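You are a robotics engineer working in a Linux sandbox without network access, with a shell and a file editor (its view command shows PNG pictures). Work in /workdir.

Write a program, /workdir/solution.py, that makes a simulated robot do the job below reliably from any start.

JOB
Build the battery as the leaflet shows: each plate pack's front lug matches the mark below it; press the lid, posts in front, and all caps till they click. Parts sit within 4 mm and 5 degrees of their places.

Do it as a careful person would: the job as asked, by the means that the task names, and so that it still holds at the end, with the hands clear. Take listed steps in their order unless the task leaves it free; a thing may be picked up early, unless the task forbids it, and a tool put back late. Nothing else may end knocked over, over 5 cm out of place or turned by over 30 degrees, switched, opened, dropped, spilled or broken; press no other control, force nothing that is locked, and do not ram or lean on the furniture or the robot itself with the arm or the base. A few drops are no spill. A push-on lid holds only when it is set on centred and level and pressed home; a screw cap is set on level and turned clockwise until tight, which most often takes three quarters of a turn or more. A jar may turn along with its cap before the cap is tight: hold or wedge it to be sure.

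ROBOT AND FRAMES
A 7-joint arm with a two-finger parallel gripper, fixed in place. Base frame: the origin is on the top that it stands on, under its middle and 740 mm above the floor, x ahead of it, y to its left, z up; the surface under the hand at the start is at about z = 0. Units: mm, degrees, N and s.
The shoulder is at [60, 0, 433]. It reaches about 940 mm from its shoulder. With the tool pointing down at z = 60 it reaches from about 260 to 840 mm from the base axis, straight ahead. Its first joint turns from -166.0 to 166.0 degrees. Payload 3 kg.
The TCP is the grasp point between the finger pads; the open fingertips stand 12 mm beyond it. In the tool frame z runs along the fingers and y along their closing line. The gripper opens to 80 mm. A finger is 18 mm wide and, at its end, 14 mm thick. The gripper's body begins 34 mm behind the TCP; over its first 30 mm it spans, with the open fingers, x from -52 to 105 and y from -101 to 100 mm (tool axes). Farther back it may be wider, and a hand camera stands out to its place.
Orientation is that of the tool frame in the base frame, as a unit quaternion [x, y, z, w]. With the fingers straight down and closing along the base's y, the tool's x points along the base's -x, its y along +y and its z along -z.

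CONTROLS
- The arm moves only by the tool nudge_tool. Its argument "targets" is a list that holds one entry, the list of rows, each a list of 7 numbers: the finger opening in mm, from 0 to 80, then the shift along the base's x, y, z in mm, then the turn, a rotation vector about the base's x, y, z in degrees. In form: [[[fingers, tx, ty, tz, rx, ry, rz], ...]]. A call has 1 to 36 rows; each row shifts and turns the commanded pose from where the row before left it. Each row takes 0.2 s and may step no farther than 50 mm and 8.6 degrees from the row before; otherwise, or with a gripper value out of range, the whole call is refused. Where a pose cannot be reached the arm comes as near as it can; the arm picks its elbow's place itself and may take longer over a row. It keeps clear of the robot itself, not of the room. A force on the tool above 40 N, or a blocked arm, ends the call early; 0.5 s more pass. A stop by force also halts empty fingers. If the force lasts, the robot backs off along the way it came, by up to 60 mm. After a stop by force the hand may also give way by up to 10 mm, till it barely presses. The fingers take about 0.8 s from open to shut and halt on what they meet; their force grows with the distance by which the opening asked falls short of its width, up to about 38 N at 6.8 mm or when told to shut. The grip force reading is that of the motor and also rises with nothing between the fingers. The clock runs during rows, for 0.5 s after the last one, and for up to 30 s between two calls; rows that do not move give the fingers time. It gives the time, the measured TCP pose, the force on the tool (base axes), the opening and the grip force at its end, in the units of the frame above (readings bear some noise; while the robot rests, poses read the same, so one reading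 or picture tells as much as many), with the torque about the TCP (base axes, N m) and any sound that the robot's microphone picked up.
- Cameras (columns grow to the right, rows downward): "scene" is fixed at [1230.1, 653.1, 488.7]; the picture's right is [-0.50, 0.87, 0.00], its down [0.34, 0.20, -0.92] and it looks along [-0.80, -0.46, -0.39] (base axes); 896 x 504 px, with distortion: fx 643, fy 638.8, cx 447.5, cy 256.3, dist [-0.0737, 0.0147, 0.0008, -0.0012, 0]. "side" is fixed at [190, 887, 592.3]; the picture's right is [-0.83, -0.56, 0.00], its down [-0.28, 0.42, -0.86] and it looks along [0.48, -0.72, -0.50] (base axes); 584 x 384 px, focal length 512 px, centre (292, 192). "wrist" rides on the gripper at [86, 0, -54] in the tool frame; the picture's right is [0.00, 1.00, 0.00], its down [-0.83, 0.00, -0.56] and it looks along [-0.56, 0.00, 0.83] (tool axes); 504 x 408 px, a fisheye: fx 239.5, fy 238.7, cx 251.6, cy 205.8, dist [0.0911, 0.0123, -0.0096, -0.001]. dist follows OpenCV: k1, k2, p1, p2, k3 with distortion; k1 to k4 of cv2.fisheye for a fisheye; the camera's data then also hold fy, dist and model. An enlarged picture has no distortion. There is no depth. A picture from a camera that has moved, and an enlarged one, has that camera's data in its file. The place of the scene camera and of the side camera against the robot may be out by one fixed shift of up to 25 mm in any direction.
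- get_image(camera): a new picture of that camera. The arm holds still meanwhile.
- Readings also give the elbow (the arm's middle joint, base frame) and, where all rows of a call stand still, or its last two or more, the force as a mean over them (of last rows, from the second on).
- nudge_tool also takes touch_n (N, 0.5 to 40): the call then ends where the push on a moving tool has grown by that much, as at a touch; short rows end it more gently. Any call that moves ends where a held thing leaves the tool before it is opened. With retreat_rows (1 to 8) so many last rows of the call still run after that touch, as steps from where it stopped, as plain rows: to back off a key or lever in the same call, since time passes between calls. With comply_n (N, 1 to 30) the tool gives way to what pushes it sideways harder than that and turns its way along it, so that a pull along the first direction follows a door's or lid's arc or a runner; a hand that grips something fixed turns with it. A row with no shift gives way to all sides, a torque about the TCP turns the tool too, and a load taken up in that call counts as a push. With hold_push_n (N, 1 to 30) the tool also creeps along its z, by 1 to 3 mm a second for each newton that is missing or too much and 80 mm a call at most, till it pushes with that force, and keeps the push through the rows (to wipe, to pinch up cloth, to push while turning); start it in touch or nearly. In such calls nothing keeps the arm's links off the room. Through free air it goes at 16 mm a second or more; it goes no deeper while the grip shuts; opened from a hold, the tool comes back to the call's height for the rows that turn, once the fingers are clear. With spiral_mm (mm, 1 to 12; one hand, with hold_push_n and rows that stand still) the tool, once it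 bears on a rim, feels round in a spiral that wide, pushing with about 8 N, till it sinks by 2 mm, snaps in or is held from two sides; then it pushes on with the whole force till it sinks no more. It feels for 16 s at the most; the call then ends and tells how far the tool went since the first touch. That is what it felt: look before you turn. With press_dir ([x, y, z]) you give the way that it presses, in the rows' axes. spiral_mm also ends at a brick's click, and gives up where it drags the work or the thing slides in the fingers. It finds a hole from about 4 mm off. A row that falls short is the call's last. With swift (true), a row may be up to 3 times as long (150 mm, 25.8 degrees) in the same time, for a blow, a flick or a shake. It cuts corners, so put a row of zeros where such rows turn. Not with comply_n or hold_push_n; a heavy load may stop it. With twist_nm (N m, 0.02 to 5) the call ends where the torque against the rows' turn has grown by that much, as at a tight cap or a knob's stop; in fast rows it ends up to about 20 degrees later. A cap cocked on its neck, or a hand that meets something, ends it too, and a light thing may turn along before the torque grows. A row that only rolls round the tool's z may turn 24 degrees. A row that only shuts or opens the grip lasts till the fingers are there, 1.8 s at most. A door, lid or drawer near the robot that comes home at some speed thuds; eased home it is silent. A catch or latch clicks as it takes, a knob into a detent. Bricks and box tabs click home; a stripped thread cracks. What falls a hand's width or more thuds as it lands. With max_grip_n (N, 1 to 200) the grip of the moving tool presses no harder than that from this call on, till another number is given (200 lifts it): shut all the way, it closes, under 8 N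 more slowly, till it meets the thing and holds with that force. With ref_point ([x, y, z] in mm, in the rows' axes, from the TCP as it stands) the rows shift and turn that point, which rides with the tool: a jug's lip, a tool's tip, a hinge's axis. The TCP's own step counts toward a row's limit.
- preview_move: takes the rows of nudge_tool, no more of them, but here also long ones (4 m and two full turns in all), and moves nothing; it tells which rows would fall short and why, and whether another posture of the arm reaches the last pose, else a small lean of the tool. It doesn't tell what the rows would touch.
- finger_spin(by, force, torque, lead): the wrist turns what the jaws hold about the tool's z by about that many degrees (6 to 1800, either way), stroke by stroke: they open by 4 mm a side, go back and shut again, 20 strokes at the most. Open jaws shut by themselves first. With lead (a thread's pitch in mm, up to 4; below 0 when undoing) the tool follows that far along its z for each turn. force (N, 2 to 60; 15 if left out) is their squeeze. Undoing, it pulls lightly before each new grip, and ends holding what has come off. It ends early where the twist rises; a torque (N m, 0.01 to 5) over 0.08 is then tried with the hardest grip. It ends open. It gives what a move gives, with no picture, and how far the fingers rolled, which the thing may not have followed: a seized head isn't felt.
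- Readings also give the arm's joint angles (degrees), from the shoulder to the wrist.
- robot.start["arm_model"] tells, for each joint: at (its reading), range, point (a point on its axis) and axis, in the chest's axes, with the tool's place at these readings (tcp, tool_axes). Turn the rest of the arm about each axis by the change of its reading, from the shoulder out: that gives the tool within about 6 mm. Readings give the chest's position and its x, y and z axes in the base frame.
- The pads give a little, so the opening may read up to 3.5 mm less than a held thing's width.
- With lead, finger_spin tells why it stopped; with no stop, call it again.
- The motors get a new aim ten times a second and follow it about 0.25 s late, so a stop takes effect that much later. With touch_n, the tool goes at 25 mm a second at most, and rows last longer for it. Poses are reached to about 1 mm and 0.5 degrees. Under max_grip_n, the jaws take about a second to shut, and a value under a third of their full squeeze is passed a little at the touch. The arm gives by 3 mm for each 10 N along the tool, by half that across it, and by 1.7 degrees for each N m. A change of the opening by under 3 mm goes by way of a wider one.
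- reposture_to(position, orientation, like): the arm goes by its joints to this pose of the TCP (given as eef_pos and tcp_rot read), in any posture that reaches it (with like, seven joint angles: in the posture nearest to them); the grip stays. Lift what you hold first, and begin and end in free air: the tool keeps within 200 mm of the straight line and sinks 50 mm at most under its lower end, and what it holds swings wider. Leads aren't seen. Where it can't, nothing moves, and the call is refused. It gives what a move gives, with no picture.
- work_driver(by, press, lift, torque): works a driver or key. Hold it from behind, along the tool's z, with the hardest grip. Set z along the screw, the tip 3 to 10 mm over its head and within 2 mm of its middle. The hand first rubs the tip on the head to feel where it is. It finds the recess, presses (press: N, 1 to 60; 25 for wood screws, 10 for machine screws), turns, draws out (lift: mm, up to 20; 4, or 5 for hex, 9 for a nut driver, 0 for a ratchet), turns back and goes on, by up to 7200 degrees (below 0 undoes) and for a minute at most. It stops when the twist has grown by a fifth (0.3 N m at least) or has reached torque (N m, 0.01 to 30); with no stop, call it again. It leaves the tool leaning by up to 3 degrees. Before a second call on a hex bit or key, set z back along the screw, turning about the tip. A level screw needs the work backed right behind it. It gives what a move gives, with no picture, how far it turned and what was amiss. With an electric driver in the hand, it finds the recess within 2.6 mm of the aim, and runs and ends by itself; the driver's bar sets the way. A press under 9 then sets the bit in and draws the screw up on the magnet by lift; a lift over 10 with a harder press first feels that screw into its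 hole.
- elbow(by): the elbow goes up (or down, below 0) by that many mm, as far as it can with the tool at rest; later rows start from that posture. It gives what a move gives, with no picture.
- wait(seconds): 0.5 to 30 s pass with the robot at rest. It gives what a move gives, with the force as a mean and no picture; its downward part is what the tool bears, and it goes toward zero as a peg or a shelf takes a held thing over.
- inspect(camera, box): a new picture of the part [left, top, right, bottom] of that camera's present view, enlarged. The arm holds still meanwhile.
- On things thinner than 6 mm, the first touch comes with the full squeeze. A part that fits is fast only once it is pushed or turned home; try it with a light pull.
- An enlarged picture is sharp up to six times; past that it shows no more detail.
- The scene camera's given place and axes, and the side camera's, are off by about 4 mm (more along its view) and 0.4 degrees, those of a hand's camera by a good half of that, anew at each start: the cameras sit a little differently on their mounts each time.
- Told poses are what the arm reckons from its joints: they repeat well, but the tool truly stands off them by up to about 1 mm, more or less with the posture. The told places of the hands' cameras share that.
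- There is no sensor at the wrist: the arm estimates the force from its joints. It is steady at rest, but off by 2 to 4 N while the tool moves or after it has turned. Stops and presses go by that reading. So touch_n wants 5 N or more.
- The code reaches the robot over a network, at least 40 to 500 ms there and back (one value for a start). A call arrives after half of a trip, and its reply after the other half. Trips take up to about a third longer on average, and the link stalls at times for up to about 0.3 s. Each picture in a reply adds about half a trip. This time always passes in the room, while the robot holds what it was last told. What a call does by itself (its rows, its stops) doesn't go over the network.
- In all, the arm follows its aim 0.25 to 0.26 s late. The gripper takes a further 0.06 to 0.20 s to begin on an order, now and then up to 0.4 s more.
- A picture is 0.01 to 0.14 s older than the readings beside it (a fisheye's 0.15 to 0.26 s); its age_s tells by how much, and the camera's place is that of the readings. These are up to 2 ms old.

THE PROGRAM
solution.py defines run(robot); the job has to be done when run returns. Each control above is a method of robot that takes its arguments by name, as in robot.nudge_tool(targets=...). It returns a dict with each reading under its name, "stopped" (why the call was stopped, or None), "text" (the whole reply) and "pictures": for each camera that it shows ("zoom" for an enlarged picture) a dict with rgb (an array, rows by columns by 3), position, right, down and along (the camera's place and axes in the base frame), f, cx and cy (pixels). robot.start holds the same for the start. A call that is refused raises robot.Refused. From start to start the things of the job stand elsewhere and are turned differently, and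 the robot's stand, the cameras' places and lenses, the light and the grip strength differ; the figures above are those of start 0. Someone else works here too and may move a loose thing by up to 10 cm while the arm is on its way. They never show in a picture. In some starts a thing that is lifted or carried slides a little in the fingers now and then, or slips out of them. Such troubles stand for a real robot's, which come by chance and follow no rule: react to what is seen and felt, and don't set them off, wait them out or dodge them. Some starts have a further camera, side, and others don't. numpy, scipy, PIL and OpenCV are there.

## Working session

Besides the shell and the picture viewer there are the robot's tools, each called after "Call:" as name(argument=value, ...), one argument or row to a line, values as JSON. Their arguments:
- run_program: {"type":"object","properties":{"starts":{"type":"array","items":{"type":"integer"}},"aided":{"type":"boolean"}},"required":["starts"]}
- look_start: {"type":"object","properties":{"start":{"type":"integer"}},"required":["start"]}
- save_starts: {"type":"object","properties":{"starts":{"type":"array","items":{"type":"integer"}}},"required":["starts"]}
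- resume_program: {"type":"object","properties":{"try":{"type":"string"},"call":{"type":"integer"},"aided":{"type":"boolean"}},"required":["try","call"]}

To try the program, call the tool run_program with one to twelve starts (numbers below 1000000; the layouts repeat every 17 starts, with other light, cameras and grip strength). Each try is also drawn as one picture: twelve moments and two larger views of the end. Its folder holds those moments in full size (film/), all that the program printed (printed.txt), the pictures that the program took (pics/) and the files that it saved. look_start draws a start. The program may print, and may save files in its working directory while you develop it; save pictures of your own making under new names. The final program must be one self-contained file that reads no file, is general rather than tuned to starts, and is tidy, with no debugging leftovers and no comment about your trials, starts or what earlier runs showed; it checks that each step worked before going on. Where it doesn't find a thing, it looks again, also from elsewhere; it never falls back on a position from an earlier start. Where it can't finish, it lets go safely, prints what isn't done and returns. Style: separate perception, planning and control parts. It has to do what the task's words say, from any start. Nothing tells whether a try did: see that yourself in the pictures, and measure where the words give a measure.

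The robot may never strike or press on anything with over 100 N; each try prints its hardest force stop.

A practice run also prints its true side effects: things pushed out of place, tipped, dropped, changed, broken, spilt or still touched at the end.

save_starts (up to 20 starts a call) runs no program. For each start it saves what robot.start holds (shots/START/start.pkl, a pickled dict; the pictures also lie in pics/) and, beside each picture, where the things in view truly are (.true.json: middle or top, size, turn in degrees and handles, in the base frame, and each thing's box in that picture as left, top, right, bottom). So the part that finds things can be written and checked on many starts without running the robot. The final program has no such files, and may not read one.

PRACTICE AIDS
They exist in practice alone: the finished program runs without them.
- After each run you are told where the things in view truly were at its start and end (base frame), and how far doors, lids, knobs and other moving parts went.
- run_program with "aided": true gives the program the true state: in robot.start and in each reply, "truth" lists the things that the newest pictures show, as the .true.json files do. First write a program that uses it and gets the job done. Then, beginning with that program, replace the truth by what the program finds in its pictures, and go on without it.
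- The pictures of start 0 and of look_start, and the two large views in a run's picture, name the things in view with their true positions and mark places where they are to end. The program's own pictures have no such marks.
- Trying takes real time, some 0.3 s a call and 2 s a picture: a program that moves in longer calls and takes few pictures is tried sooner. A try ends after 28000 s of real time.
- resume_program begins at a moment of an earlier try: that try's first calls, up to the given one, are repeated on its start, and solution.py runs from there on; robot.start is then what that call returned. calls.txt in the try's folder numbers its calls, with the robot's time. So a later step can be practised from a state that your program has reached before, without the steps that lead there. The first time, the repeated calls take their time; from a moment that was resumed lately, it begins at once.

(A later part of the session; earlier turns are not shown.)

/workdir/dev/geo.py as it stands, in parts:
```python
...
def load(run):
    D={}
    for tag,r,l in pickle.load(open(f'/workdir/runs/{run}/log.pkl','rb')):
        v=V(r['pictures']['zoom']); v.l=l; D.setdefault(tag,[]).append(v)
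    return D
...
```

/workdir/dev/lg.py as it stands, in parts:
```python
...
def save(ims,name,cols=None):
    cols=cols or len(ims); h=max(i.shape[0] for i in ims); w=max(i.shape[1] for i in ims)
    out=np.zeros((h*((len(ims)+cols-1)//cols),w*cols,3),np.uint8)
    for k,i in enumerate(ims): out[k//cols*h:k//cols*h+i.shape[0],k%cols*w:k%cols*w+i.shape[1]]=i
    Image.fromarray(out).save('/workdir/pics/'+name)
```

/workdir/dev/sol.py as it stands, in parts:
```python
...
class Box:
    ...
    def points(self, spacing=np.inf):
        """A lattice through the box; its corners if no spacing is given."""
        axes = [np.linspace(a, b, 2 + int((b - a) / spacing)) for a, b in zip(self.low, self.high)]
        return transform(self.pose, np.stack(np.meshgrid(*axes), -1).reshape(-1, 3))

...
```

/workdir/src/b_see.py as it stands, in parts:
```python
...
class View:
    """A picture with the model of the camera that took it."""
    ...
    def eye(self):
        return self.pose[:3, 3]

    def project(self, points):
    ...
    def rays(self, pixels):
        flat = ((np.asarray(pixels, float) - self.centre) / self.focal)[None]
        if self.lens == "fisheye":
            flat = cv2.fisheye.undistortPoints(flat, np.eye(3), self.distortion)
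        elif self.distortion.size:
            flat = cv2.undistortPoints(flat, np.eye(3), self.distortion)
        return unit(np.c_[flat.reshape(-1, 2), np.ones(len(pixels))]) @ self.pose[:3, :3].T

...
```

```bash
cd /workdir && cat src/e_job.py src/z_dbg.py dev/lg.py dev/lay.py dev/ed.py
```

```text
# =============================================================================================
# The job
# =============================================================================================

class Job:
    def __init__(self, robot):
        self.arm = Arm(robot)
        self.eyes = Eyes(robot, self.arm)
        self.planner = Planner(robot.start)
        self.case = self.marks = self.fixture = None
        self.loose, self.built, self.holders = [], [], []

    def go(self, goal, height=TRAVEL_HEIGHT):
        self.arm.follow(self.planner.route(self.arm.aim, goal, height))

    def obstacles(self, but=None):
        return ([CASE_BODY.at(self.case), CASE_JIG.at(self.case), leaflet_zone(self.case)] + self.holders
                + [part.box for part in self.loose if part is not but] + self.built)

    def find_case(self):
        arm, eyes, planner = self.arm, self.eyes, self.planner
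        guesses = [guess for view in eyes.fixed() + [eyes.wide()] for guess in spot_case(view)]
        for _, guess in sorted(guesses, key=lambda entry: -entry[0])[:2]:
            middle = guess[:3, 3]
            station = planner.station(middle, bearing(planner.outward(middle)), SURVEY_HEIGHT, 110)
            height = max(arm.aim[2, 3], SURVEY_HEIGHT + 30)
            arm.follow(planner.route(arm.aim, make_pose(arm.aim[:3, :3], station[:3, 3]), height)[:-1])
            self.go(station)
            likeness, case = max(spot_case(eyes.wide()), key=lambda entry: entry[0], default=(0, None))
            if likeness < 0.75:
                continue
            stations = [planner.station(case[:3, 3], bearing(case[:, 0]) + yaw, height, setback)
                        for yaw, height, setback in ((90, 195, 135), (-90, 195, 135), (0, 225, 86), (180, 225, 86))]
            stations = stations[:2] + [min(stations[2:], key=lambda tool: abs(planner.roll(tool)))]
            views = [eyes.close(CASE_BODY.at(case).grown(10).points(40))]
            for station in sorted(stations, key=planner.roll):
                self.go(station)
                views.append(eyes.close(Box((-88, -56, -25), (88, 56, 0)).at(case).points(40)))
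            case, mount, support = calibrate(views, case)
            if support < 0.6:
                continue
            eyes.mount = eyes.mount @ mount
            for view in views:
                view.pose = view.pose @ mount
            for case in (case, case @ turn(z=180)):
                marks = read_marks(views, case)
                if marks:
                    self.case, self.marks = case, marks
                    self.fixture = CASE_SHAPE, case
                    return
        raise Setback("the case was not found")

    def survey(self, swerve=0.0):
        views = []
        self.arm.opening = 80
        for station in self.planner.survey_stations(self.case, swerve):
            self.go(station)
            views.append(self.eyes.wide())
        parts = spot_parts(views, self.case)
        self.loose = [part for part in parts if CASE_BODY.at(self.case).grown((10, 10, 80)).distance(part.middle) > 0]

    def choose(self, part, seat):
        for transfer in self.planner.transfers(part, seat, self.obstacles(part))[:30]:
            take = part.pose @ transfer.grasp
            hover = shift(z=part.kind.draw) @ take
            leave = transfer.seat @ transfer.grasp
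            there = self.planner.route(self.arm.aim, hover)
            back = self.planner.route(hover, leave, self.carry_height(part.kind))
            if self.arm.can_follow(there[:-2:5] + there[-2:] + [take, hover] + back[:-2:5] + back[-2:]):
                return transfer
        raise Setback(f"no way to grasp the {part.kind.name}")

    def carry_height(self, kind):
        return max(TRAVEL_HEIGHT, RIM_HEIGHT + 35 + kind.grip_height)

    def pick(self, part, seat):
        arm, kind = self.arm, part.kind
        if tilt(part.pose) > 20 or abs(part.pose[2, 3]) > 20:
            raise Setback("odd pose")
        part.pose = shift(*transform(part.pose, (0, 0, kind.grip_height))) @ turn(z=bearing(part.pose[:, 0])) @ shift(z=-kind.grip_height)
        transfer = self.choose(part, seat)
        arm.opening = kind.opening + 12
        views = []
        hover = shift(z=kind.draw) @ part.pose @ transfer.grasp
        self.go(self.planner.overhead(hover, TRAVEL_HEIGHT + 20))
        for stage in range(2):
            corners = np.vstack([corners for corners, _ in kind.shape.outlines])
            views.append(self.eyes.close(Box(corners.min(0), corners.max(0), part.pose).grown(8).points(40)))
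            pose, support = fit_resting(views, part)
            if support < 0.5:
                raise Setback(f"the {kind.name} is not where it was")
            part.pose = pose
            take = part.pose @ transfer.grasp
            if stage == 0:
                arm.follow([shift(z=kind.draw) @ take], stride=30)
        arm.opening = kind.opening
        arm.approach(shift(z=16) @ take, tolerance=1.0)
        if arm.feel((take[2, 3] - arm.pose[2, 3]) * UP, 10):
            raise Setback("the fingers met something")
        arm.grip(0)
        if not arm.holds(kind):
            arm.grip(kind.opening)
            raise Setback(f"the fingers missed the {kind.name}")
        held = inverse(arm.pose) @ part.pose
        held = shift(y=-transform(held, (0, 0, kind.grip_height))[1]) @ held
        arm.follow([shift(z=kind.draw) @ arm.aim], stride=10)
        return held, transfer.seat

    def insert(self, kind, held, place):
        arm = self.arm
        back = unit((place @ inverse(held))[:3, 0] * (1, 1, 0))
        above = shift(*(kind.entry + kind.peek[1]) * UP - kind.peek[0] * back + 28 * kind.is_round * self.case[:3, 1]) @ place
        self.go(above @ inverse(held), self.carry_height(kind))
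        for attempt in range(3):
            if not arm.holds(kind):
                raise Setback(f"the {kind.name} slipped out")
            mouth = Box((-42, -48, kind.entry), (42, 48, kind.entry), place)
            view = self.eyes.close(np.vstack([kind.bounds.grown(8).at(arm.pose @ held).points(40), mouth.points()]))
            held, support = fit_held(view, kind, arm.pose, held)
            view.screens += [box.grown(1) for box in self.built if box.high[0] < 10] + [kind.bounds.grown(1).at(arm.pose @ held)]
            seat = fit_fixture(view, *self.fixture)[0] @ place
            arm.follow([shift(z=kind.entry + kind.peek[1]) @ seat @ inverse(held)], stride=15)
            arm.approach(shift(z=kind.entry + 4) @ seat @ inverse(held), held[:3, 3])
            rest, clicks = arm.force[2], arm.clicks
            arm.feel(-(kind.entry + 7) * UP)
            if not arm.holds(kind):
                raise Setback(f"the {kind.name} slipped out")
            short = (arm.pose @ held)[2, 3] - seat[2, 3]
            print("short", short)
            if short < 4:
                for _ in range(10):
                    if not kind.clicks or arm.clicks > clicks or arm.force[2] - rest > 28:
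                        break
                    arm.push(2)
                if not kind.clicks or arm.clicks > clicks:
                    arm.push(arm.aim[2, 3] - arm.pose[2, 3])
                    arm.grip(kind.opening)
                    arm.follow([shift(z=25) @ arm.aim], stride=15)
                    return
            arm.follow([shift(z=above[2, 3] - seat[2, 3] - short) @ arm.pose, above @ inverse(held)], stride=10)
        raise Setback(f"the {kind.name} does not go in")

    def fit(self, kind, seat):
        for attempt in range(3):
            try:
                parts = [part for part in self.loose if part.kind is kind]
                if not parts:
                    raise Setback(f"no {kind.name} in sight")
                part = min(parts, key=lambda p: (not kind.is_round and p.pose[:3, 1] @ seat[:3, 1] < 0,
                                                 abs(length(self.planner.outward(p.middle)) - 500)))
                held, turned = self.pick(part, seat)
                self.loose.remove(part)
                self.insert(kind, held, turned)
                print("DONE", kind.name)
                return
            except Setback as setback:
                print("setback:", setback)
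                if self.arm.holds(kind):
                    raise
                if "no way" in str(setback) or "odd" in str(setback):
                    self.loose.remove(part)
                    continue
                if "in sight" in str(setback) and attempt:
                    break
                self.survey()
        if kind is LID:
            raise Setback(kind.name)

    def build(self):
        self.find_case()
        self.survey()
        for part in self.loose:
            if part.kind is PACK:
                self.holders.append(Box((-15, -45, -10), (15, 45, 24)).at(shift(*part.middle[:2], 6) @ turn(z=bearing(part.pose[:, 0]))))
        for colour in ("red", "blue"):
            for x, mark in zip(CELLS, self.marks):
                if mark == colour:
                    seat = self.case @ shift(x, 0, -PACK_DEPTH) @ turn(z=0 if mark == "red" else 180)
                    self.fit(PACK, seat)
                    self.built.append(Box((-7.5, -23, 80), (7.5, 23, 101), seat))
        lid = self.case @ shift(z=-LID_DEPTH)
        self.fit(LID, lid)
        self.built = [Box((-79.2, -47.6, 0), (79.2, 47.6, 28.2), lid), Box((-73.5, -14, 28), (73.5, 14, 43), lid)]
        self.fixture = LID.shape, lid
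        for x in CELLS:
            seat = lid @ shift(x, 0, VENT_FOOT)
            self.fit(VENT_CAP, seat)
            self.built.append(VENT_CAP.bounds.at(seat))
        self.fit(POST_CAP, lid @ shift(*PLUS_POST))
        self.arm.follow([shift(z=100) @ self.arm.aim])


def run(robot):
    try:
        Job(robot).build()
    except Setback as setback:
        print("Not done:", setback)


# ---- practice wrapper (not part of the final program) ----
import pickle as _pk, time as _tm, traceback as _tb
np.set_printoptions(precision=2, suppress=True, linewidth=200)
_S = {"truth": [], "n": 0, "log": [], "tcp": None}
_NAMES = {"plate pack": "plate pack", "lid": "battery lid", "vent cap": "vent cap", "plus post cap": "plus post cap"}
def _near(name, p):
    L = [t for t in _S["truth"] if t["name"] == _NAMES.get(name, name)]
    return min(L, key=lambda t: length(np.array(t["centre"]) - p)) if L else None
def _cmp(kind, pose):
    m = Part(kind, pose).middle; t = _near(kind.name, m)
    s = f"{kind.name} mid {m.round(1)} yaw {bearing(pose[:, 0]):.1f} tilt {tilt(pose):.1f}"
    return s + (f" | ERR {(m - t['centre']).round(1)} true yaw {t['yaw']} tilt {t['tilt']}" if t else "")
class _Robot:
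    def __init__(s, r): s.r = r; s.start = r.start; s.Refused = r.Refused; _S["truth"] = r.start.get("truth", [])
    def __getattr__(s, name):
        def f(**k):
            _S["n"] += 1
            r = getattr(s.r, name)(**k)
            if r.get("truth"): _S["truth"] = r["truth"]
            if "eef_pos" in r:
                ex = {a: b for a, b in r.items() if a not in ("stopped", "text", "time", "eef_pos", "tcp_rot", "ft_force", "moment", "finger_gap", "grasp_force", "joint angles", "elbow", "chest position", "chest axes", "pictures", "truth", "mean force", "stops so far") and not a.startswith(("joints allow", "stopped in"))}
                st = (r["stopped"] or "").replace("the force on the tool changed by as much as was asked; the commanded pose now lies on the row's line, as far along as the tool got", "TOUCH")
                h = ""
                if r["grasp_force"] > 3 and r["finger_gap"] > 3 and _S["truth"]:
                    T = make_pose(Rotation.from_quat(r["tcp_rot"]).as_matrix(), r["eef_pos"])
                    nm = min((PACK, LID, VENT_CAP, POST_CAP), key=lambda q: abs(q.grip_width - r["finger_gap"]))
                    t = _near(nm.name, transform(T, (0, 0, nm.grip_height / 2)))
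                    if t: h = f"held {transform(inverse(T), t['centre']).round(1)} tilt {t['tilt']}"
                print(f"  #{_S['n']} t{r['time']} {name[:5]} n{len(k.get('targets', [[]])[0])} {r['eef_pos']} F{r['ft_force']} g{r['finger_gap']}/{r['grasp_force']} q{[int(j) for j in r['joint angles']]} e{[int(j) for j in r['elbow']]} {h} {st} {ex or ''}")
            elif name == "preview_move" and "short" in r["text"]: print(f"  #{_S['n']} preview", r["text"][:150])
            return r
        return f
def _wrap(name, show):
    g = globals()[name]
    def f(*a, **k):
        t0 = _tm.time(); keep = _pk.dumps(_flat(a)); r = g(*a, **k)
        print(f"{name}[{len(_S['log'])}] @{_S['n']} ({_tm.time() - t0:.1f}s)", show(a, r)); _S["log"].append((name, keep, _S["truth"], _S["n"]))
        return r
    globals()[name] = f
def _flat(a):
    if isinstance(a, (list, tuple)): return [_flat(b) for b in a]
    if isinstance(a, View):
        d = dict(a.__dict__); d["image"] = None; d["screens"] = _flat(a.screens); return {"View": d}
    if isinstance(a, Box): return {"Box": (a.low, a.high, a.pose)}
    if isinstance(a, Shape): return {"Shape": "case" if a is CASE_SHAPE else "lid"}
    if isinstance(a, Kind): return {"Kind": a.name}
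    if isinstance(a, Part): return {"Part": (a.kind.name, a.pose)}
    return a
_vi = View.__init__
def _vinit(s, picture, mount=np.eye(4), gains=None, screens=()):
    _vi(s, picture, mount, gains, screens); s.n = _S["n"]; s.gains = neutral_gains(picture["rgb"]) if gains is None else gains
View.__init__ = _vinit
_wrap("spot_case", lambda a, r: [(round(l, 2), p[:2, 3].round(), round(bearing(p[:, 0]))) for l, p in r])
_wrap("calibrate", lambda a, r: f"case {r[0][:3, 3]} yaw {bearing(r[0][:, 0]):.2f} mount {difference(np.eye(4), r[1])} support {r[2]:.2f}")
_wrap("read_marks", lambda a, r: r)
_wrap("spot_parts", lambda a, r: f"{len(r)} parts" + "".join("\n      " + _cmp(p.kind, p.pose) for p in r))
_wrap("fit_resting", lambda a, r: f"views {len(a[0])} support {r[1]:.2f} " + _cmp(a[1].kind, r[0]))
_wrap("fit_held", lambda a, r: f"support {r[1]:.2f} slide {difference(np.eye(4), r[0] @ inverse(a[3]))} " + _cmp(a[1], a[2] @ r[0]))
_wrap("fit_fixture", lambda a, r: f"support {r[1]:.2f} moved {difference(a[2], r[0] @ a[2])[[0, 1, 5]]}")
_sd = Arm._send
def _send(s, rows, **k):
    r = _sd(s, rows, **k); e = difference(s.aim, s.pose)
    if length(e[:2]) > 1.5 or length(e[3:]) > 0.8: print("   aimerr", e.round(1))
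    return r
Arm._send = _send
for _n, _f in globals().get("_EXTRA", {}).items(): _wrap(_n, _f)
_run = run
def run(robot):
    t0 = _tm.time()
    try: _run(_Robot(robot))
    except Exception: print("CRASH", _tb.format_exc())
    _pk.dump(_S["log"], open("log.pkl", "wb")); print("real", round(_tm.time() - t0), "cpu", round(_tm.process_time())); print(" " * 3000)
import sys,pickle,glob; sys.path.insert(0,'/workdir/dev')
from sol import *
import sol
from PIL import Image
np.set_printoptions(precision=2,suppress=True,linewidth=200)
KINDS={k.name:k for k in (PACK,LID,VENT_CAP,POST_CAP)}
def rdir(run): return f'/workdir/runs/{run[0]:03d}_start{run[1]}'
def unflat(a,d):
    if isinstance(a,list): return [unflat(b,d) for b in a]
    if isinstance(a,dict):
        if 'View' in a:
            v=View.__new__(View); v.__dict__.update(a['View']); v.screens=unflat(v.screens,d)
            k=sum(1 for l in open(d+'/calls.txt') if int(l.split()[0])<=v.n and l.split()[-1] in ('get_image','inspect')); fs=[f for f in sorted(glob.glob(f'{d}/pics/*.png'),key=lambda f:int(f.split('/')[-1].split('_')[0])) if '/000_' not in f][k-1:]
            v.file=fs[0]; v.image=np.asarray(Image.open(fs[0]).convert('RGB'),np.float32)*v.gains; return v
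        if 'Box' in a: return Box(*a['Box'])
        if 'Shape' in a: return CASE_SHAPE if a['Shape']=='case' else LID.shape
        if 'Kind' in a: return KINDS[a['Kind']]
        if 'Part' in a: return Part(KINDS[a['Part'][0]],a['Part'][1])
    return a
_C={}
def log(run):
    d=rdir(run)
    if d not in _C: _C[d]=pickle.load(open(glob.glob(d+'/**/log.pkl',recursive=True)[0],'rb'))
    return _C[d]
def entry(run,i):
    name,a,truth,n=log(run)[i]; return name,unflat(pickle.loads(a),rdir(run)),truth
def draw(view,items,scale=1.5,reach=4):
    im=np.clip(view.image,0,255).astype(np.uint8); im=cv2.resize(im,None,fx=scale,fy=scale,interpolation=cv2.INTER_CUBIC)
    for shape,pose in items:
        for pts,nor,sort in edge_probes(view,shape,pose):
            px=view.project(transform(pose,pts)); d,s=find_edges(view,px,nor,sort,reach)
            for p,dd,ss in zip(px,d,s):
                c=(0,255,0) if ss and abs(dd)<1.5 else (255,160,0) if ss else (255,0,255)
                cv2.circle(im,tuple(((p+.5)*scale*16-8).astype(int)),22,c,-1,cv2.LINE_AA,4)
    return im
def save(ims,name,cols=None):
    cols=cols or len(ims); h=max(i.shape[0] for i in ims); w=max(i.shape[1] for i in ims)
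    out=np.zeros((h*((len(ims)+cols-1)//cols),w*cols,3),np.uint8)
    for k,i in enumerate(ims): out[k//cols*h:k//cols*h+i.shape[0],k%cols*w:k%cols*w+i.shape[1]]=i
    Image.fromarray(out).save('/workdir/pics/'+name)
import json,glob,numpy as np,pickle
def things(s):
    T={}
    for f in glob.glob(f'/workdir/shots/{s}/pics/*.true.json'):
        for t in json.load(open(f))['things']:
            T[(t['name'],tuple(t.get('centre',t.get('top',[0]))))]=t
    return list(T.values())
def frame(s):
    T=things(s)
    V=[t for t in T if t['name']=='vent cap']
    yaw=V[0]['yaw']
    a=np.radians(yaw);R=np.array([[np.cos(a),np.sin(a)],[-np.sin(a),np.cos(a)]])
    c=np.mean([t['centre'][:2] for t in V],0)-R.T@[265,-35]
    return c,yaw,R
if __name__=='__main__':
  import sys
  for s in map(int,sys.argv[1:]):
    T=things(s)
    c,yaw,R=frame(s)
    d=pickle.load(open(f'shots/{s}/start.pkl','rb'))
    print('==',s,c.round(),yaw,'chest',d['chest position'],'base in case frame',(R@-c).round(), 'tcp', (R@(d['eef_pos'][:2]-c)).round())
    for n in sorted(set(t['name'] for t in T)):
        L=[t for t in T if t['name']==n]
        print('   ',n,L[0]['size'],L[0]['foot_top_z'],[(*[int(round(x)) for x in R@(np.array(t['centre'][:2])-c)],int((t['yaw']-yaw+180)%360-180)) for t in L] if n!='vent cap' else '', 'r',int(min(np.hypot(*t['centre'][:2]) for t in L)),int(max(np.hypot(*t['centre'][:2]) for t in L)))
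def sub(f,a,b,n=1):
    f='/workdir/src/'+f; s=open(f).read(); assert s.count(a)>=1,(f,a); open(f,'w').write(s.replace(a,b,n))
def between(f,a,b,new):
    """replace from the start of a up to (not including) b"""
    f='/workdir/src/'+f; s=open(f).read(); i=s.index(a); j=s.index(b,i+1) if b else len(s); open(f,'w').write(s[:i]+new+s[j:])
```

View /workdir/start0/pics/000_side.png

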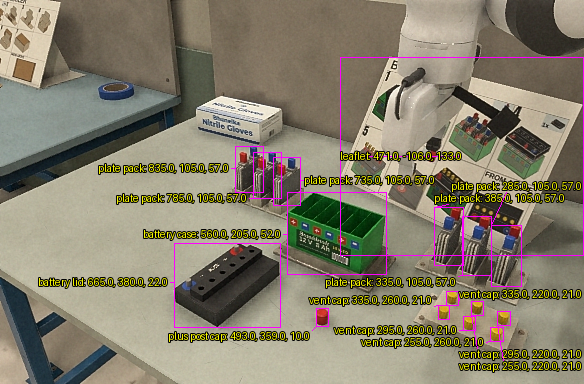

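```bash
cd /workdir && python3 dev/lay.py 0 1 3 7 8 10 13 15 | cut -c1-220 && python3 -c "
import pickle
d=pickle.load(open('shots/0/start.pkl','rb'))
print(d['arm_model'])
print([k for k in d])
"; ls runs | tail -12; nproc; free -g
```

```text
== 0 [560. 205.] 180.0 chest [-0.1, -0.1, 433.0] base in case frame [560. 205.] tcp [161. -71.]
    battery case [150.0, 87.0, 88.0] [8.0, 96.0] [(0, 0, 0)] r 596 596
    battery lid [158.0, 95.0, 43.0] [0.0, 43.0] [(-105, -175, -93)] r 765 765
    leaflet [420.0, 193.0, 265.0] [0.0, 265.0] [(89, 311, -13)] r 482 482
    plate pack [20.0, 78.0, 101.0] [6.0, 107.0] [(-275, 100, 0), (-225, 100, 0), (-175, 100, 0), (175, 100, -180), (225, 100, -180), (275, 100, -180)] r 303 841
    plus post cap [19.0, 19.0, 20.0] [0.0, 20.0] [(67, -154, -8)] r 609 609
    vent cap [15.0, 15.0, 26.0] [8.0, 34.0]  r 336 424
== 1 [560. 205.] 180.0 chest [0.0, 0.0, 433.0] base in case frame [560. 205.] tcp [152. 360.]
    battery lid [158.0, 95.0, 43.0] [0.0, 43.0] [(-221, -101, -31)] r 838 838
    leaflet [420.0, 193.0, 265.0] [0.0, 265.0] [(-101, 346, 6)] r 675 675
    plate pack [20.0, 78.0, 101.0] [6.0, 107.0] [(-275, 100, 0), (-225, 100, 0), (-175, 100, 0), (175, 100, -180), (225, 100, -180), (275, 100, -180)] r 303 841
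    plus post cap [19.0, 19.0, 20.0] [0.0, 20.0] [(143, -4, 9)] r 466 466
    vent cap [15.0, 15.0, 26.0] [8.0, 34.0]  r 336 424
== 3 [560. 205.] 180.0 chest [-0.1, -0.0, 433.0] base in case frame [560. 205.] tcp [ 336. -137.]
    battery lid [158.0, 95.0, 43.0] [0.0, 43.0] [(-228, -169, -104)] r 872 872
    plate pack [20.0, 78.0, 101.0] [6.0, 107.0] [(-275, 100, 0), (-225, 100, 0), (-175, 100, 0), (175, 100, -180), (225, 100, -180), (275, 100, -180)] r 303 841
    plus post cap [19.0, 19.0, 20.0] [0.0, 20.0] [(78, -136, -33)] r 590 590
    vent cap [15.0, 15.0, 26.0] [8.0, 34.0]  r 336 424
== 7 [ 506. -216.] 135.0 chest [0.0, -0.1, 432.9] base in case frame [510. 205.] tcp [ 67. 122.]
    battery case [150.0, 87.0, 88.0] [8.0, 96.0] [(0, -1, 0)] r 549 549
    battery lid [158.0, 95.0, 43.0] [0.0, 43.0] [(-295, -173, 166)] r 889 889
    leaflet [420.0, 193.0, 265.0] [0.0, 265.0] [(-106, 278, -2)] r 620 620
    plate pack [20.0, 78.0, 101.0] [6.0, 107.0] [(-276, 100, 0), (-225, 100, 0), (-175, 100, 0), (175, 100, -180), (225, 100, -180), (275, 100, -180)] r 257 792
    plus post cap [19.0, 19.0, 20.0] [0.0, 20.0] [(62, -87, 10)] r 534 534
    vent cap [15.0, 15.0, 26.0] [8.0, 34.0]  r 301 385
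== 8 [560. 205.] 180.0 chest [0.1, 0.0, 433.0] base in case frame [560. 205.] tcp [188. 353.]
    battery lid [158.0, 95.0, 43.0] [0.0, 43.0] [(-202, -150, -64)] r 840 840
    leaflet [420.0, 193.0, 265.0] [0.0, 265.0] [(20, 351, 3)] r 559 559
    plate pack [20.0, 78.0, 101.0] [6.0, 107.0] [(-275, 100, 0), (-225, 100, 0), (-175, 100, 0), (175, 100, -180), (225, 100, -180), (275, 100, -180)] r 303 841
    plus post cap [19.0, 19.0, 20.0] [0.0, 20.0] [(134, -8, -150)] r 476 476
    vent cap [15.0, 15.0, 26.0] [8.0, 34.0]  r 336 424
== 10 [ 105. -510.] 90.0 chest [-0.1, -0.0, 433.1] base in case frame [510. 105.] tcp [ 189. -184.]
    battery case [150.0, 87.0, 88.0] [8.0, 96.0] [(0, 0, 0)] r 520 520
    battery lid [158.0, 95.0, 43.0] [0.0, 43.0] [(-293, -48, -79)] r 817 817
    plate pack [20.0, 78.0, 101.0] [6.0, 107.0] [(-275, 100, 0), (-225, 100, 0), (-175, 100, 0), (175, 100, -180), (225, 100, -180), (275, 100, -180)] r 235 785
    plus post cap [19.0, 19.0, 20.0] [0.0, 20.0] [(-19, -136, -4)] r 581 581
    vent cap [15.0, 15.0, 26.0] [8.0, 34.0]  r 237 326
== 13 [534. 258.] -135.0 chest [0.1, 0.0, 432.9] base in case frame [ 560. -195.] tcp [ 108. -263.]
    battery case [150.0, 87.0, 88.0] [8.0, 96.0] [(0, 0, 0)] r 593 593
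    battery lid [158.0, 95.0, 43.0] [0.0, 43.0] [(-324, -109, 8)] r 888 888
    plate pack [20.0, 78.0, 101.0] [6.0, 107.0] [(-275, 100, 0), (-225, 101, 0), (-175, 100, 0), (175, 100, -180), (226, 100, -180), (275, 100, -180)] r 410 885
    plus post cap [19.0, 19.0, 20.0] [0.0, 20.0] [(1, -170, -46)] r 559 559
    vent cap [15.0, 15.0, 26.0] [8.0, 34.0]  r 290 380
== 15 [490. 245.] 0.0 chest [0.1, -0.1, 432.8] base in case frame [-490. -245.] tcp [-259.  229.]
    battery lid [158.0, 95.0, 43.0] [0.0, 43.0] [(-115, -143, 8)] r 388 388
    box of nitrile gloves [215.0, 122.0, 66.0] [0.0, 66.0] [(-520, 365, 4)] r 610 610
    leaflet [420.0, 193.0, 265.0] [0.0, 265.0] [(9, 309, -10)] r 745 745
    plate pack [20.0, 78.0, 101.0] [6.0, 107.0] [(-275, 100, 0), (-225, 100, 0), (-175, 100, 0), (175, 100, -180), (225, 100, -180), (275, 100, -180)] r 406 839
    plus post cap [19.0, 19.0, 20.0] [0.0, 20.0] [(45, -164, 20)] r 541 541
    vent cap [15.0, 15.0, 26.0] [8.0, 34.0]  r 739 827
{'at': [36.51, -4.7, 2.61, 148.63, 0.35, 36.03, 38.83], 'range': [[-164.0, 164.0], [-99.0, 99.0], [-164.0, 164.0], [6.0, 174.0], [-164.0, 164.0], [-33.0, 179.0], [-209.0, 119.0]], 'point': [[60.0, 0.0, 0.0], [60.0, 0.0, 0.0], [39.2, -15.4, 315.0], [103.0, 36.5, 321.7], [330.8, 220.4, 59.9], [330.8, 220.4, 59.9], [399.4, 275.6, -47.0]], 'axis': [[0.0, 0.0, 1.0], [-0.5949, 0.8038, 0.0], [-0.0658, -0.0487, 0.9966], [-0.6308, 0.7759, -0.0037], [0.4587, 0.369, -0.8083], [-0.627, 0.779, -0.0002], [0.0006, 0.0003, -1.0]], 'slides': [False, False, False, False, False, False, False], 'tcp': [399.4, 275.7, -147.0], 'tool_axes': [[-1.0, 0.0, -0.0006], [0.0, 1.0, 0.0003], [0.0006, 0.0003, -1.0]]}
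['stopped', 'text', 'time', 'eef_pos', 'tcp_rot', 'ft_force', 'moment', 'finger_gap', 'grasp_force', 'joint angles', 'elbow', 'chest position', 'chest axes', 'pictures', 'arm_model']
010_start0
010_start11
010_start15
010_start2
011_start12
011_start15
011_start16
011_start17
011_start19
011_start28
011_start4
011_start5
2
               total        used        free      shared  buff/cache   available
Mem:               3           0           3           0           0           3
Swap:              0           0           0
```

```bash
cd /workdir && cp -r src src_v1 && cat dev/t5.py && cat > dev/t6.py <<'E'
from lg import *
import pickle
ims=[]
for s,cam in ((0,'scene'),(10,'scene'),(15,'scene'),(13,'scene')):
    d=pickle.load(open(f'/workdir/shots/{s}/start.pkl','rb'))
    v=View(d['pictures'][cam]); im=np.clip(v.image*1.3,0,255).astype(np.uint8).copy()
    c=v.project(np.array([[0,0,120.]]))[0].astype(int); x0,y0=max(0,c[0]-110),max(0,c[1]-110)
    im=cv2.resize(im[y0:y0+220,x0:x0+220],None,fx=2.5,fy=2.5,interpolation=cv2.INTER_CUBIC)
    for b in (Box((-120,-120,0),(160,120,100)),):
        P=b.points(); px=(v.project(P)-(x0,y0)+.5)*2.5
        for i,j in combinations(range(8),2):
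            if (abs(P[i]-P[j])>1).sum()==1: cv2.line(im,tuple(px[i].astype(int)),tuple(px[j].astype(int)),(255,0,255),1)
    ims.append(im)
save(ims,'v1.png',2)
E
cd dev && python3 t6.py
```

```text
from lg import *
n,a,t=entry((11,16),44); case=a[1]; B=case@shift(z=-96)
def wire(v,boxes,p,sc=3.2,S=620):
    c=v.project([transform(B,p)])[0]; M=np.array([[sc,0,S/2-sc*c[0]],[0,sc,S/2-sc*c[1]]])
    im=cv2.warpAffine(np.clip(v.image,0,255).astype(np.uint8),M,(S,S),flags=cv2.INTER_CUBIC)
    for b,col in boxes:
        l,h=b.low,b.high
        C=np.array([(l[0],l[1],h[2]),(h[0],l[1],h[2]),(h[0],h[1],h[2]),(l[0],h[1],h[2]),(l[0],l[1],h[2])],float)
        P=np.vstack([np.linspace(C[i],C[i+1],8) for i in range(4)])
        q=v.project(transform(b.pose,P))@M[:,:2].T+M[:,2]
        cv2.polylines(im,[(q*16).astype(np.int32)],False,col,1,cv2.LINE_AA,4)
    return im
R,G,Bl=(255,0,0),(0,200,0),(0,0,255)
boxes=[(Box((-14.5,-43.5,0),(14.5,43.5,31),B@shift(x,100)),R) for x in (175,225,275)]+[(Box((-85,-46,0),(85,46,6),B@shift(225,100)),Bl),
 (Box((-58,-38,0),(58,38,18),B@shift(265,-35)),R),(Box((-74,-38,0),(74,38,5),B@shift(265,-35)),Bl),(Box((-105,-58,0),(105,58,6),B),Bl),(Box((-85,-52,0),(85,52,22),B),R),
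 (Box((-120,-120,0),(150,120,12)),G)]
ims=[]
for p in ((240,35,10),(60,0,10)):
    vs=sorted(a[0],key=lambda v:length(v.eye-transform(B,p)))
    ims+=[wire(v,boxes,p) for v in vs[:3 if p[0]>100 else 2]]
n,a,t=entry((11,12),32); B=np.eye(4)
ims.append(wire(entry((11,12),0)[1][0],boxes[-1:],(60,0,40),2.5))
save(ims,'v1.png',3)
```

View /workdir/pics/v1.png

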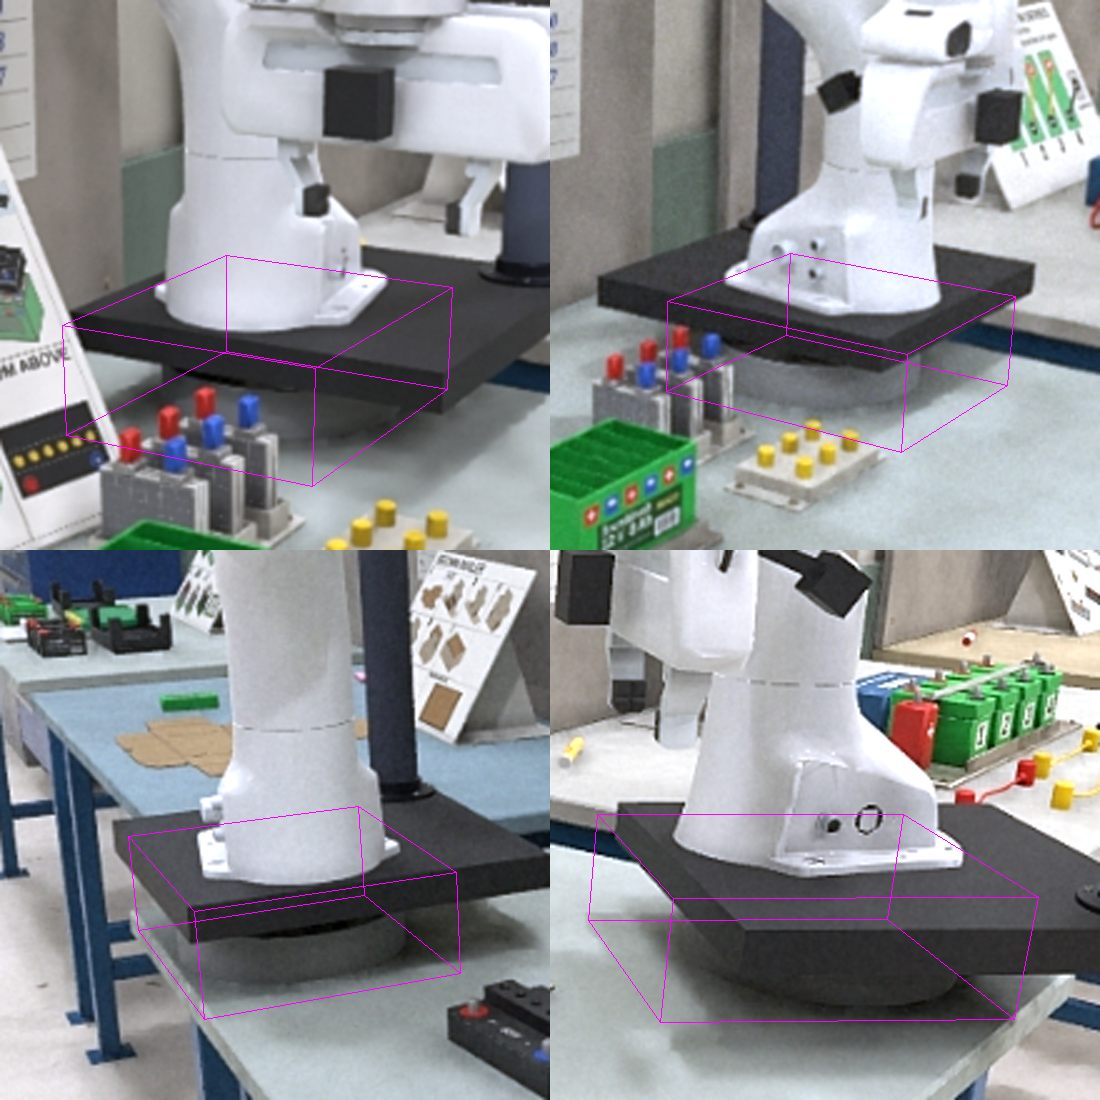

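```bash
cd /workdir/dev && cat > t6.py <<'E'
from lg import *
import pickle
for s,off,pts in ((0,(0,0),[(443,378),(75,315),(535,272)]),(10,(550,0),[(888,338),(1035,263),(598,277)]),(15,(0,550),[(190,908),(113,822),(397,792)]),(13,(550,550),[(745,930),(618,803),(990,803)])):
    d=pickle.load(open(f'/workdir/shots/{s}/start.pkl','rb'))
    v=View(d['pictures']['scene'])
    c=v.project(np.array([[0,0,120.]]))[0].astype(int); x0,y0=max(0,c[0]-110),max(0,c[1]-110)
    px=(np.array(pts)-off)/2.5-.5+(x0,y0); r=v.rays(px)
    print(s,v.eye,[(v.eye+q*(100-v.eye[2])/q[2])[:2].round() for q in r])
E
python3 t6.py; grep -h -m3 "g2[78]\.[0-9]/" ../runs/011_start4/printed.txt | cut -c1-200; grep -h -B3 -m1 "g2[78]\.[0-9]/" ../runs/011_start4/printed.txt | cut -c1-200;  grep -h -m3 "g1[34]\.[0-9]/" ../runs/011_start4/printed.txt | cut -c1-200; grep -h -m2 "g1[789]\.[0-9]/" ../runs/011_start4/printed.txt | cut -c1-200; grep -h -m2 "g4[456]\.[0-9]/" ../runs/011_start4/printed.txt | cut -c1-200; cat ../src/x1.py; grep -h preview ../runs/0*/printed.txt | head -5
```

```text
0 [1230.1  653.1  488.7] [array([132., 215.]), array([ 129., -128.]), array([-213.,  166.])]
10 [  817.  -1418.6   586.7] [array([121., -87.]), array([120., 259.]), array([-234.,  -92.])]
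15 [1493.8 -392.9  526.3] [array([ 148., -121.]), array([-186., -123.]), array([-162.,  178.])]
13 [ 494.2 1161.7  442.2] [array([131., 192.]), array([ 131., -159.]), array([-222., -163.])]
  #136 t248.2 nudge n1 [779.5, 274.4, 43.2] F[-0.9, 0.5, 0.3] g27.9/44.2 q[3, 84, 36, 46, -43, 59, -92] e[376, 70, 397] held [ 0.7 -0.2 21.2] tilt 0  
  #137 t249.8 nudge n4 [779.3, 274.3, 68.4] F[0.2, 0.6, -1.6] g27.9/43.9 q[2, 80, 37, 50, -43, 59, -91] e[380, 63, 420] held [ 0.7 -0.5 22.4] tilt 0  
  #138 t255.2 nudge n23 [603.7, 205.8, 170.6] F[-1.3, 0.5, -4.6] g27.9/44.5 q[-5, 33, 25, 118, -25, 33, 37] e[297, 12, 658] held [-0.3  0.2 21.6] tilt 0  
fit_resting[33] @133 (0.2s) views 2 support 0.79 lid mid [779.6 274.4  21.7] yaw -53.4 tilt 0.0 | ERR [-1.4  0.4 -0.3] true yaw -53.0 tilt 0
  #134 t244.8 nudge n4 [779.4, 274.2, 59.0] F[3.2, -0.9, 2.8] g47.7/0.1 q[2, 82, 37, 49, -44, 59, -91] e[378, 65, 411]   
  #135 t246.8 nudge n6 [779.2, 274.5, 42.9] F[-1.0, 0.1, 0.4] g47.7/0.0 q[3, 84, 36, 46, -43, 59, -92] e[377, 70, 396]   
  #136 t248.2 nudge n1 [779.5, 274.4, 43.2] F[-0.9, 0.5, 0.3] g27.9/44.2 q[3, 84, 36, 46, -43, 59, -92] e[376, 70, 397] held [ 0.7 -0.2 21.2] tilt 0  
  #158 t285.1 nudge n1 [333.6, 259.9, 33.9] F[-0.4, -0.2, 0.6] g13.9/44.2 q[35, 39, -3, 141, -70, -2, 72] e[279, 147, 626] held [-1.3 -0.6 12.9] tilt 0  
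  #159 t286.7 nudge n4 [334.2, 259.9, 61.7] F[0.2, -1.0, -0.4] g13.9/43.9 q[27, 33, 3, 145, -65, 1, 65] e[272, 117, 650] held [-1.2  0.5 12.7] tilt 0  
  #160 t290.5 nudge n15 [620.7, 176.9, 184.1] F[-0.3, -0.5, -0.5] g13.9/43.9 q[-10, 32, 27, 117, -25, 35, 34] e[294, -5, 659] held [-1.3  0.1 13.1] tilt 0  
  #264 t467.7 nudge n1 [441.1, 332.2, 18.9] F[0.0, 0.3, 0.7] g17.7/44.5 q[-97, -55, 147, 119, 72, 28, -97] e[143, 292, 552] held [-0.8  0.1  8.9] tilt 0  
  #265 t469.3 nudge n4 [441.8, 331.8, 46.9] F[0.2, -0.5, -0.8] g17.7/43.9 q[-94, -52, 144, 122, 69, 29, -95] e[133, 285, 573] held [-1.2 -0.2  8.9] tilt 0  
  #33 t52.6 nudge n1 [734.0, 105.0, 104.6] F[0.7, -0.3, 0.9] g45.9/44.1 q[0, 51, 9, 91, -12, 37, 16] e[358, 14, 566] held [-1.1 -0.1 47.6] tilt 0  
  #34 t54.4 nudge n5 [733.9, 104.7, 136.6] F[0.3, 0.3, -3.2] g45.9/44.1 q[0, 47, 10, 93, -11, 40, 15] e[348, 12, 586] held [-1.3  0.2 47.6] tilt 0  

def _run(robot):
    job = Job(robot); arm = job.arm
    P = shift(540, -20+380, 230) @ tool_turn(20)
    def rep(s): print("EXP", s, difference(arm.aim, arm.pose))
    def fol(w):
        arm._send(arm._rows(w, 42) + [np.zeros(6)])
    def go(g): fol(job.planner.route(arm.aim, g))
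    go(P); rep("first")
    go(P @ turn(z=-170)); rep("turned"); go(P); rep("back")
    go(shift(521, 204, 225) @ tool_turn(180)); rep("turned to 180"); go(P); rep("back")
    arm.grip(0)
    fol([shift(z=-205) @ P]); rep("low")
    print(arm.feel(-20 * UP)); rep("touched")
    fol([P]); rep("after touch")
    fol([shift(z=-205) @ P]); print(arm.feel(-20 * UP)); rep("touched"); arm.push(2); rep("push"); arm.push(arm.aim[2, 3] - arm.pose[2, 3]); rep("relax"); arm.grip(58); rep("open")
    fol([P]); rep("after touch 2")
    go(shift(335, 105, 135) @ tool_turn(0)); rep("near"); go(P); rep("back")
    go(shift(285, 105, 135) @ tool_turn(0, -14)); rep("nearer"); go(P); rep("back")
    arm._send([np.zeros(6)] * 15); rep("waited")
    r = robot.elbow(by=60); arm._read(r); print(r["text"]); rep("elbow")
    go(P @ shift(50)); rep("moved")
    r = robot.reposture_to(position=list(P[:3, 3]), orientation=list(Rotation.from_matrix(P[:3, :3]).as_quat()), like=[36, 20, 0, 120, 0, 40, 16]); arm._read(r); print(r["text"]); arm.aim = P; rep("reposture")
    go(P @ shift(50)); rep("moved")
```

```bash
cd /workdir && for s in 4 5 15 17 28; do echo == $s; grep -h -B1 "^DONE" runs/011_start$s/printed.txt | grep -o "q\[[^]]*\]" | tr '\n' ' ' | sed 's/, /,/g'; echo; done; grep -E "^  #2(4[0-9]|5[0-9]|6[0-4]) " runs/011_start4/printed.txt | sed -E 's/ F\[[^]]*\]//; s/held.*//' | cut -c1-130
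```

```text
== 4
q[7,36,12,114,-14,29,30] q[8,31,11,125,-14,24,32] q[10,27,11,133,-14,19,34] q[4,34,15,120,-19,27,34] q[0,30,18,129,-25,22,41] q[-8,31,29,129,-17,37,34] q[-4,29,24,126,-25,28,40] q[-6,35,27,114,-24,37,36] q[-8,33,28,119,-25,35,38] q[-9,30,29,124,-27,32,40] q[-102,-39,127,126,52,40,-11] q[-95,-40,122,130,55,42,-13] q[-88,-42,118,133,61,43,-15] q[-108,-50,129,109,53,47,-98] 
== 5
q[24,36,-4,115,5,28,16] q[25,30,-3,125,4,23,18] q[26,26,-2,134,3,18,21] q[26,33,-4,120,6,26,16] q[32,29,-8,129,11,21,14] q[33,27,-8,129,16,37,11] q[1,27,19,128,-20,26,-142] q[14,31,5,115,-5,33,23] q[10,29,10,120,-9,31,27] q[3,27,17,124,-14,31,31] q[0,25,21,129,-18,29,35] q[-6,23,27,133,-23,27,40] q[-6,21,27,138,-24,25,42] q[0,36,22,112,-24,35,-50] 
== 15
q[38,20,-3,146,4,12,30] q[36,24,-5,138,7,16,25] q[34,29,-6,130,8,21,22] q[38,22,-5,142,7,15,26] q[35,26,-5,134,7,19,23] q[35,30,-8,130,1,13,27] q[42,22,-10,137,11,21,21] q[45,14,-10,147,9,18,26] q[43,16,-10,143,9,22,24] q[43,19,-11,138,10,24,22] q[40,21,-10,134,10,26,20] q[40,23,-12,131,10,26,20] q[43,25,-14,130,9,19,21] q[31,14,-1,150,1,15,-61] 
== 17
q[36,38,-16,114,20,30,6] q[39,32,-15,124,19,25,7] q[41,27,-13,137,17,9,12] q[47,37,-24,119,30,29,0] q[55,33,-28,128,36,25,-2] q[62,33,-35,127,38,43,-3] q[28,26,-5,128,5,25,-161] q[46,34,-26,115,24,35,3] q[53,33,-31,119,30,34,0] q[61,33,-37,123,36,35,-3] q[68,32,-42,127,39,34,-4] q[74,31,-46,132,43,32,-6] q[84,33,-53,135,52,34,-11] q[58,41,-35,111,36,39,-90] 
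== 28
q[-84,35,8,116,-10,28,21] q[-83,30,7,127,-10,22,23] q[-77,25,1,140,-18,8,32] q[-84,32,8,122,-10,25,22] q[-87,28,11,131,-15,20,27] q[-92,27,18,131,-7,36,21] q[-62,26,-15,138,-39,-3,53] q[-91,31,15,117,-16,32,25] q[-91,29,15,121,-13,32,24] q[-92,26,17,126,-15,29,26] q[-91,23,16,131,-14,27,26] q[-93,21,18,136,-15,25,27] q[-91,18,17,141,-13,22,27] q[-98,35,24,117,-14,29,-65] 
  #241 t429.8 nudge n7 [254.8, 221.8, 54.6] g39.7/0.1 q[-72, -41, 145, 151, 108, 23, -89] e[26, 263, 622]   
  #243 t431.8 nudge n4 [254.1, 218.9, 51.2] g27.6/0.1 q[-72, -42, 145, 151, 109, 24, -90] e[24, 265, 619]   
  #244 t433.8 nudge n6 [254.2, 218.8, 34.9] g27.6/0.1 q[-73, -46, 146, 149, 113, 25, -92] e[25, 276, 601]   
  #245 t435.0 nudge n1 [254.2, 218.9, 34.9] g13.6/44.5 q[-73, -46, 146, 149, 113, 25, -92] e[25, 276, 601] 
  #246 t436.6 nudge n4 [254.3, 219.5, 62.5] g13.6/44.3 q[-68, -41, 141, 153, 107, 25, -88] e[14, 259, 627] 
  #247 t440.5 nudge n15 [497.8, 177.2, 185.4] g13.6/44.0 q[-87, -39, 115, 137, 60, 40, -18] e[123, 231, 655] 
  #249 t442.4 nudge n3 [499.7, 205.4, 185.2] g13.6/43.8 q[-86, -40, 116, 134, 59, 44, -14] e[121, 237, 648] 
  #250 t444.0 nudge n4 [500.4, 205.0, 163.0] g13.6/43.8 q[-89, -43, 120, 133, 62, 42, -16] e[130, 245, 636] 
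  #251 t446.0 nudge n6 [499.5, 205.2, 150.9] g13.6/44.5 q[-91, -44, 122, 132, 64, 42, -17] e[136, 250, 628] 
  #252 t447.4 nudge n3 [499.8, 205.3, 150.7] g13.6/44.5 q[-91, -44, 122, 132, 64, 42, -17] e[136, 250, 627] 
  #253 t448.8 nudge n3 [499.2, 205.0, 149.5] g13.6/43.7 q[-91, -44, 122, 132, 64, 42, -17] e[136, 250, 627] 
  #254 t450.2 nudge n3 [499.2, 205.0, 149.5] g13.6/43.8 q[-91, -44, 122, 132, 64, 42, -17] e[136, 250, 627] 
  #255 t451.8 nudge n1 [499.2, 205.0, 149.5] g27.6/0.1 q[-91, -44, 122, 132, 64, 41, -17] e[136, 250, 627]   
  #256 t453.2 nudge n3 [500.0, 205.3, 173.8] g27.6/0.1 q[-88, -42, 118, 133, 61, 43, -15] e[126, 243, 641]   
  #258 t459.6 nudge n16 [442.0, 332.8, 214.6] g43.7/0.1 q[-79, -27, 123, 133, 40, 36, -76] e[94, 198, 690]   
  #260 t462.2 nudge n7 [441.4, 332.4, 47.3] g43.7/0.0 q[-97, -50, 147, 123, 66, 27, -94] e[143, 278, 580]   
  #262 t464.3 nudge n4 [442.1, 332.3, 35.1] g31.6/0.0 q[-96, -53, 145, 121, 70, 28, -96] e[138, 287, 564]   
  #263 t466.3 nudge n6 [441.1, 332.2, 18.8] g31.6/0.2 q[-97, -55, 147, 119, 72, 28, -97] e[143, 292, 552]   
  #264 t467.7 nudge n1 [441.1, 332.2, 18.9] g17.7/44.5 q[-97, -55, 147, 119, 72, 28, -97] e[143, 292, 552] 
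```

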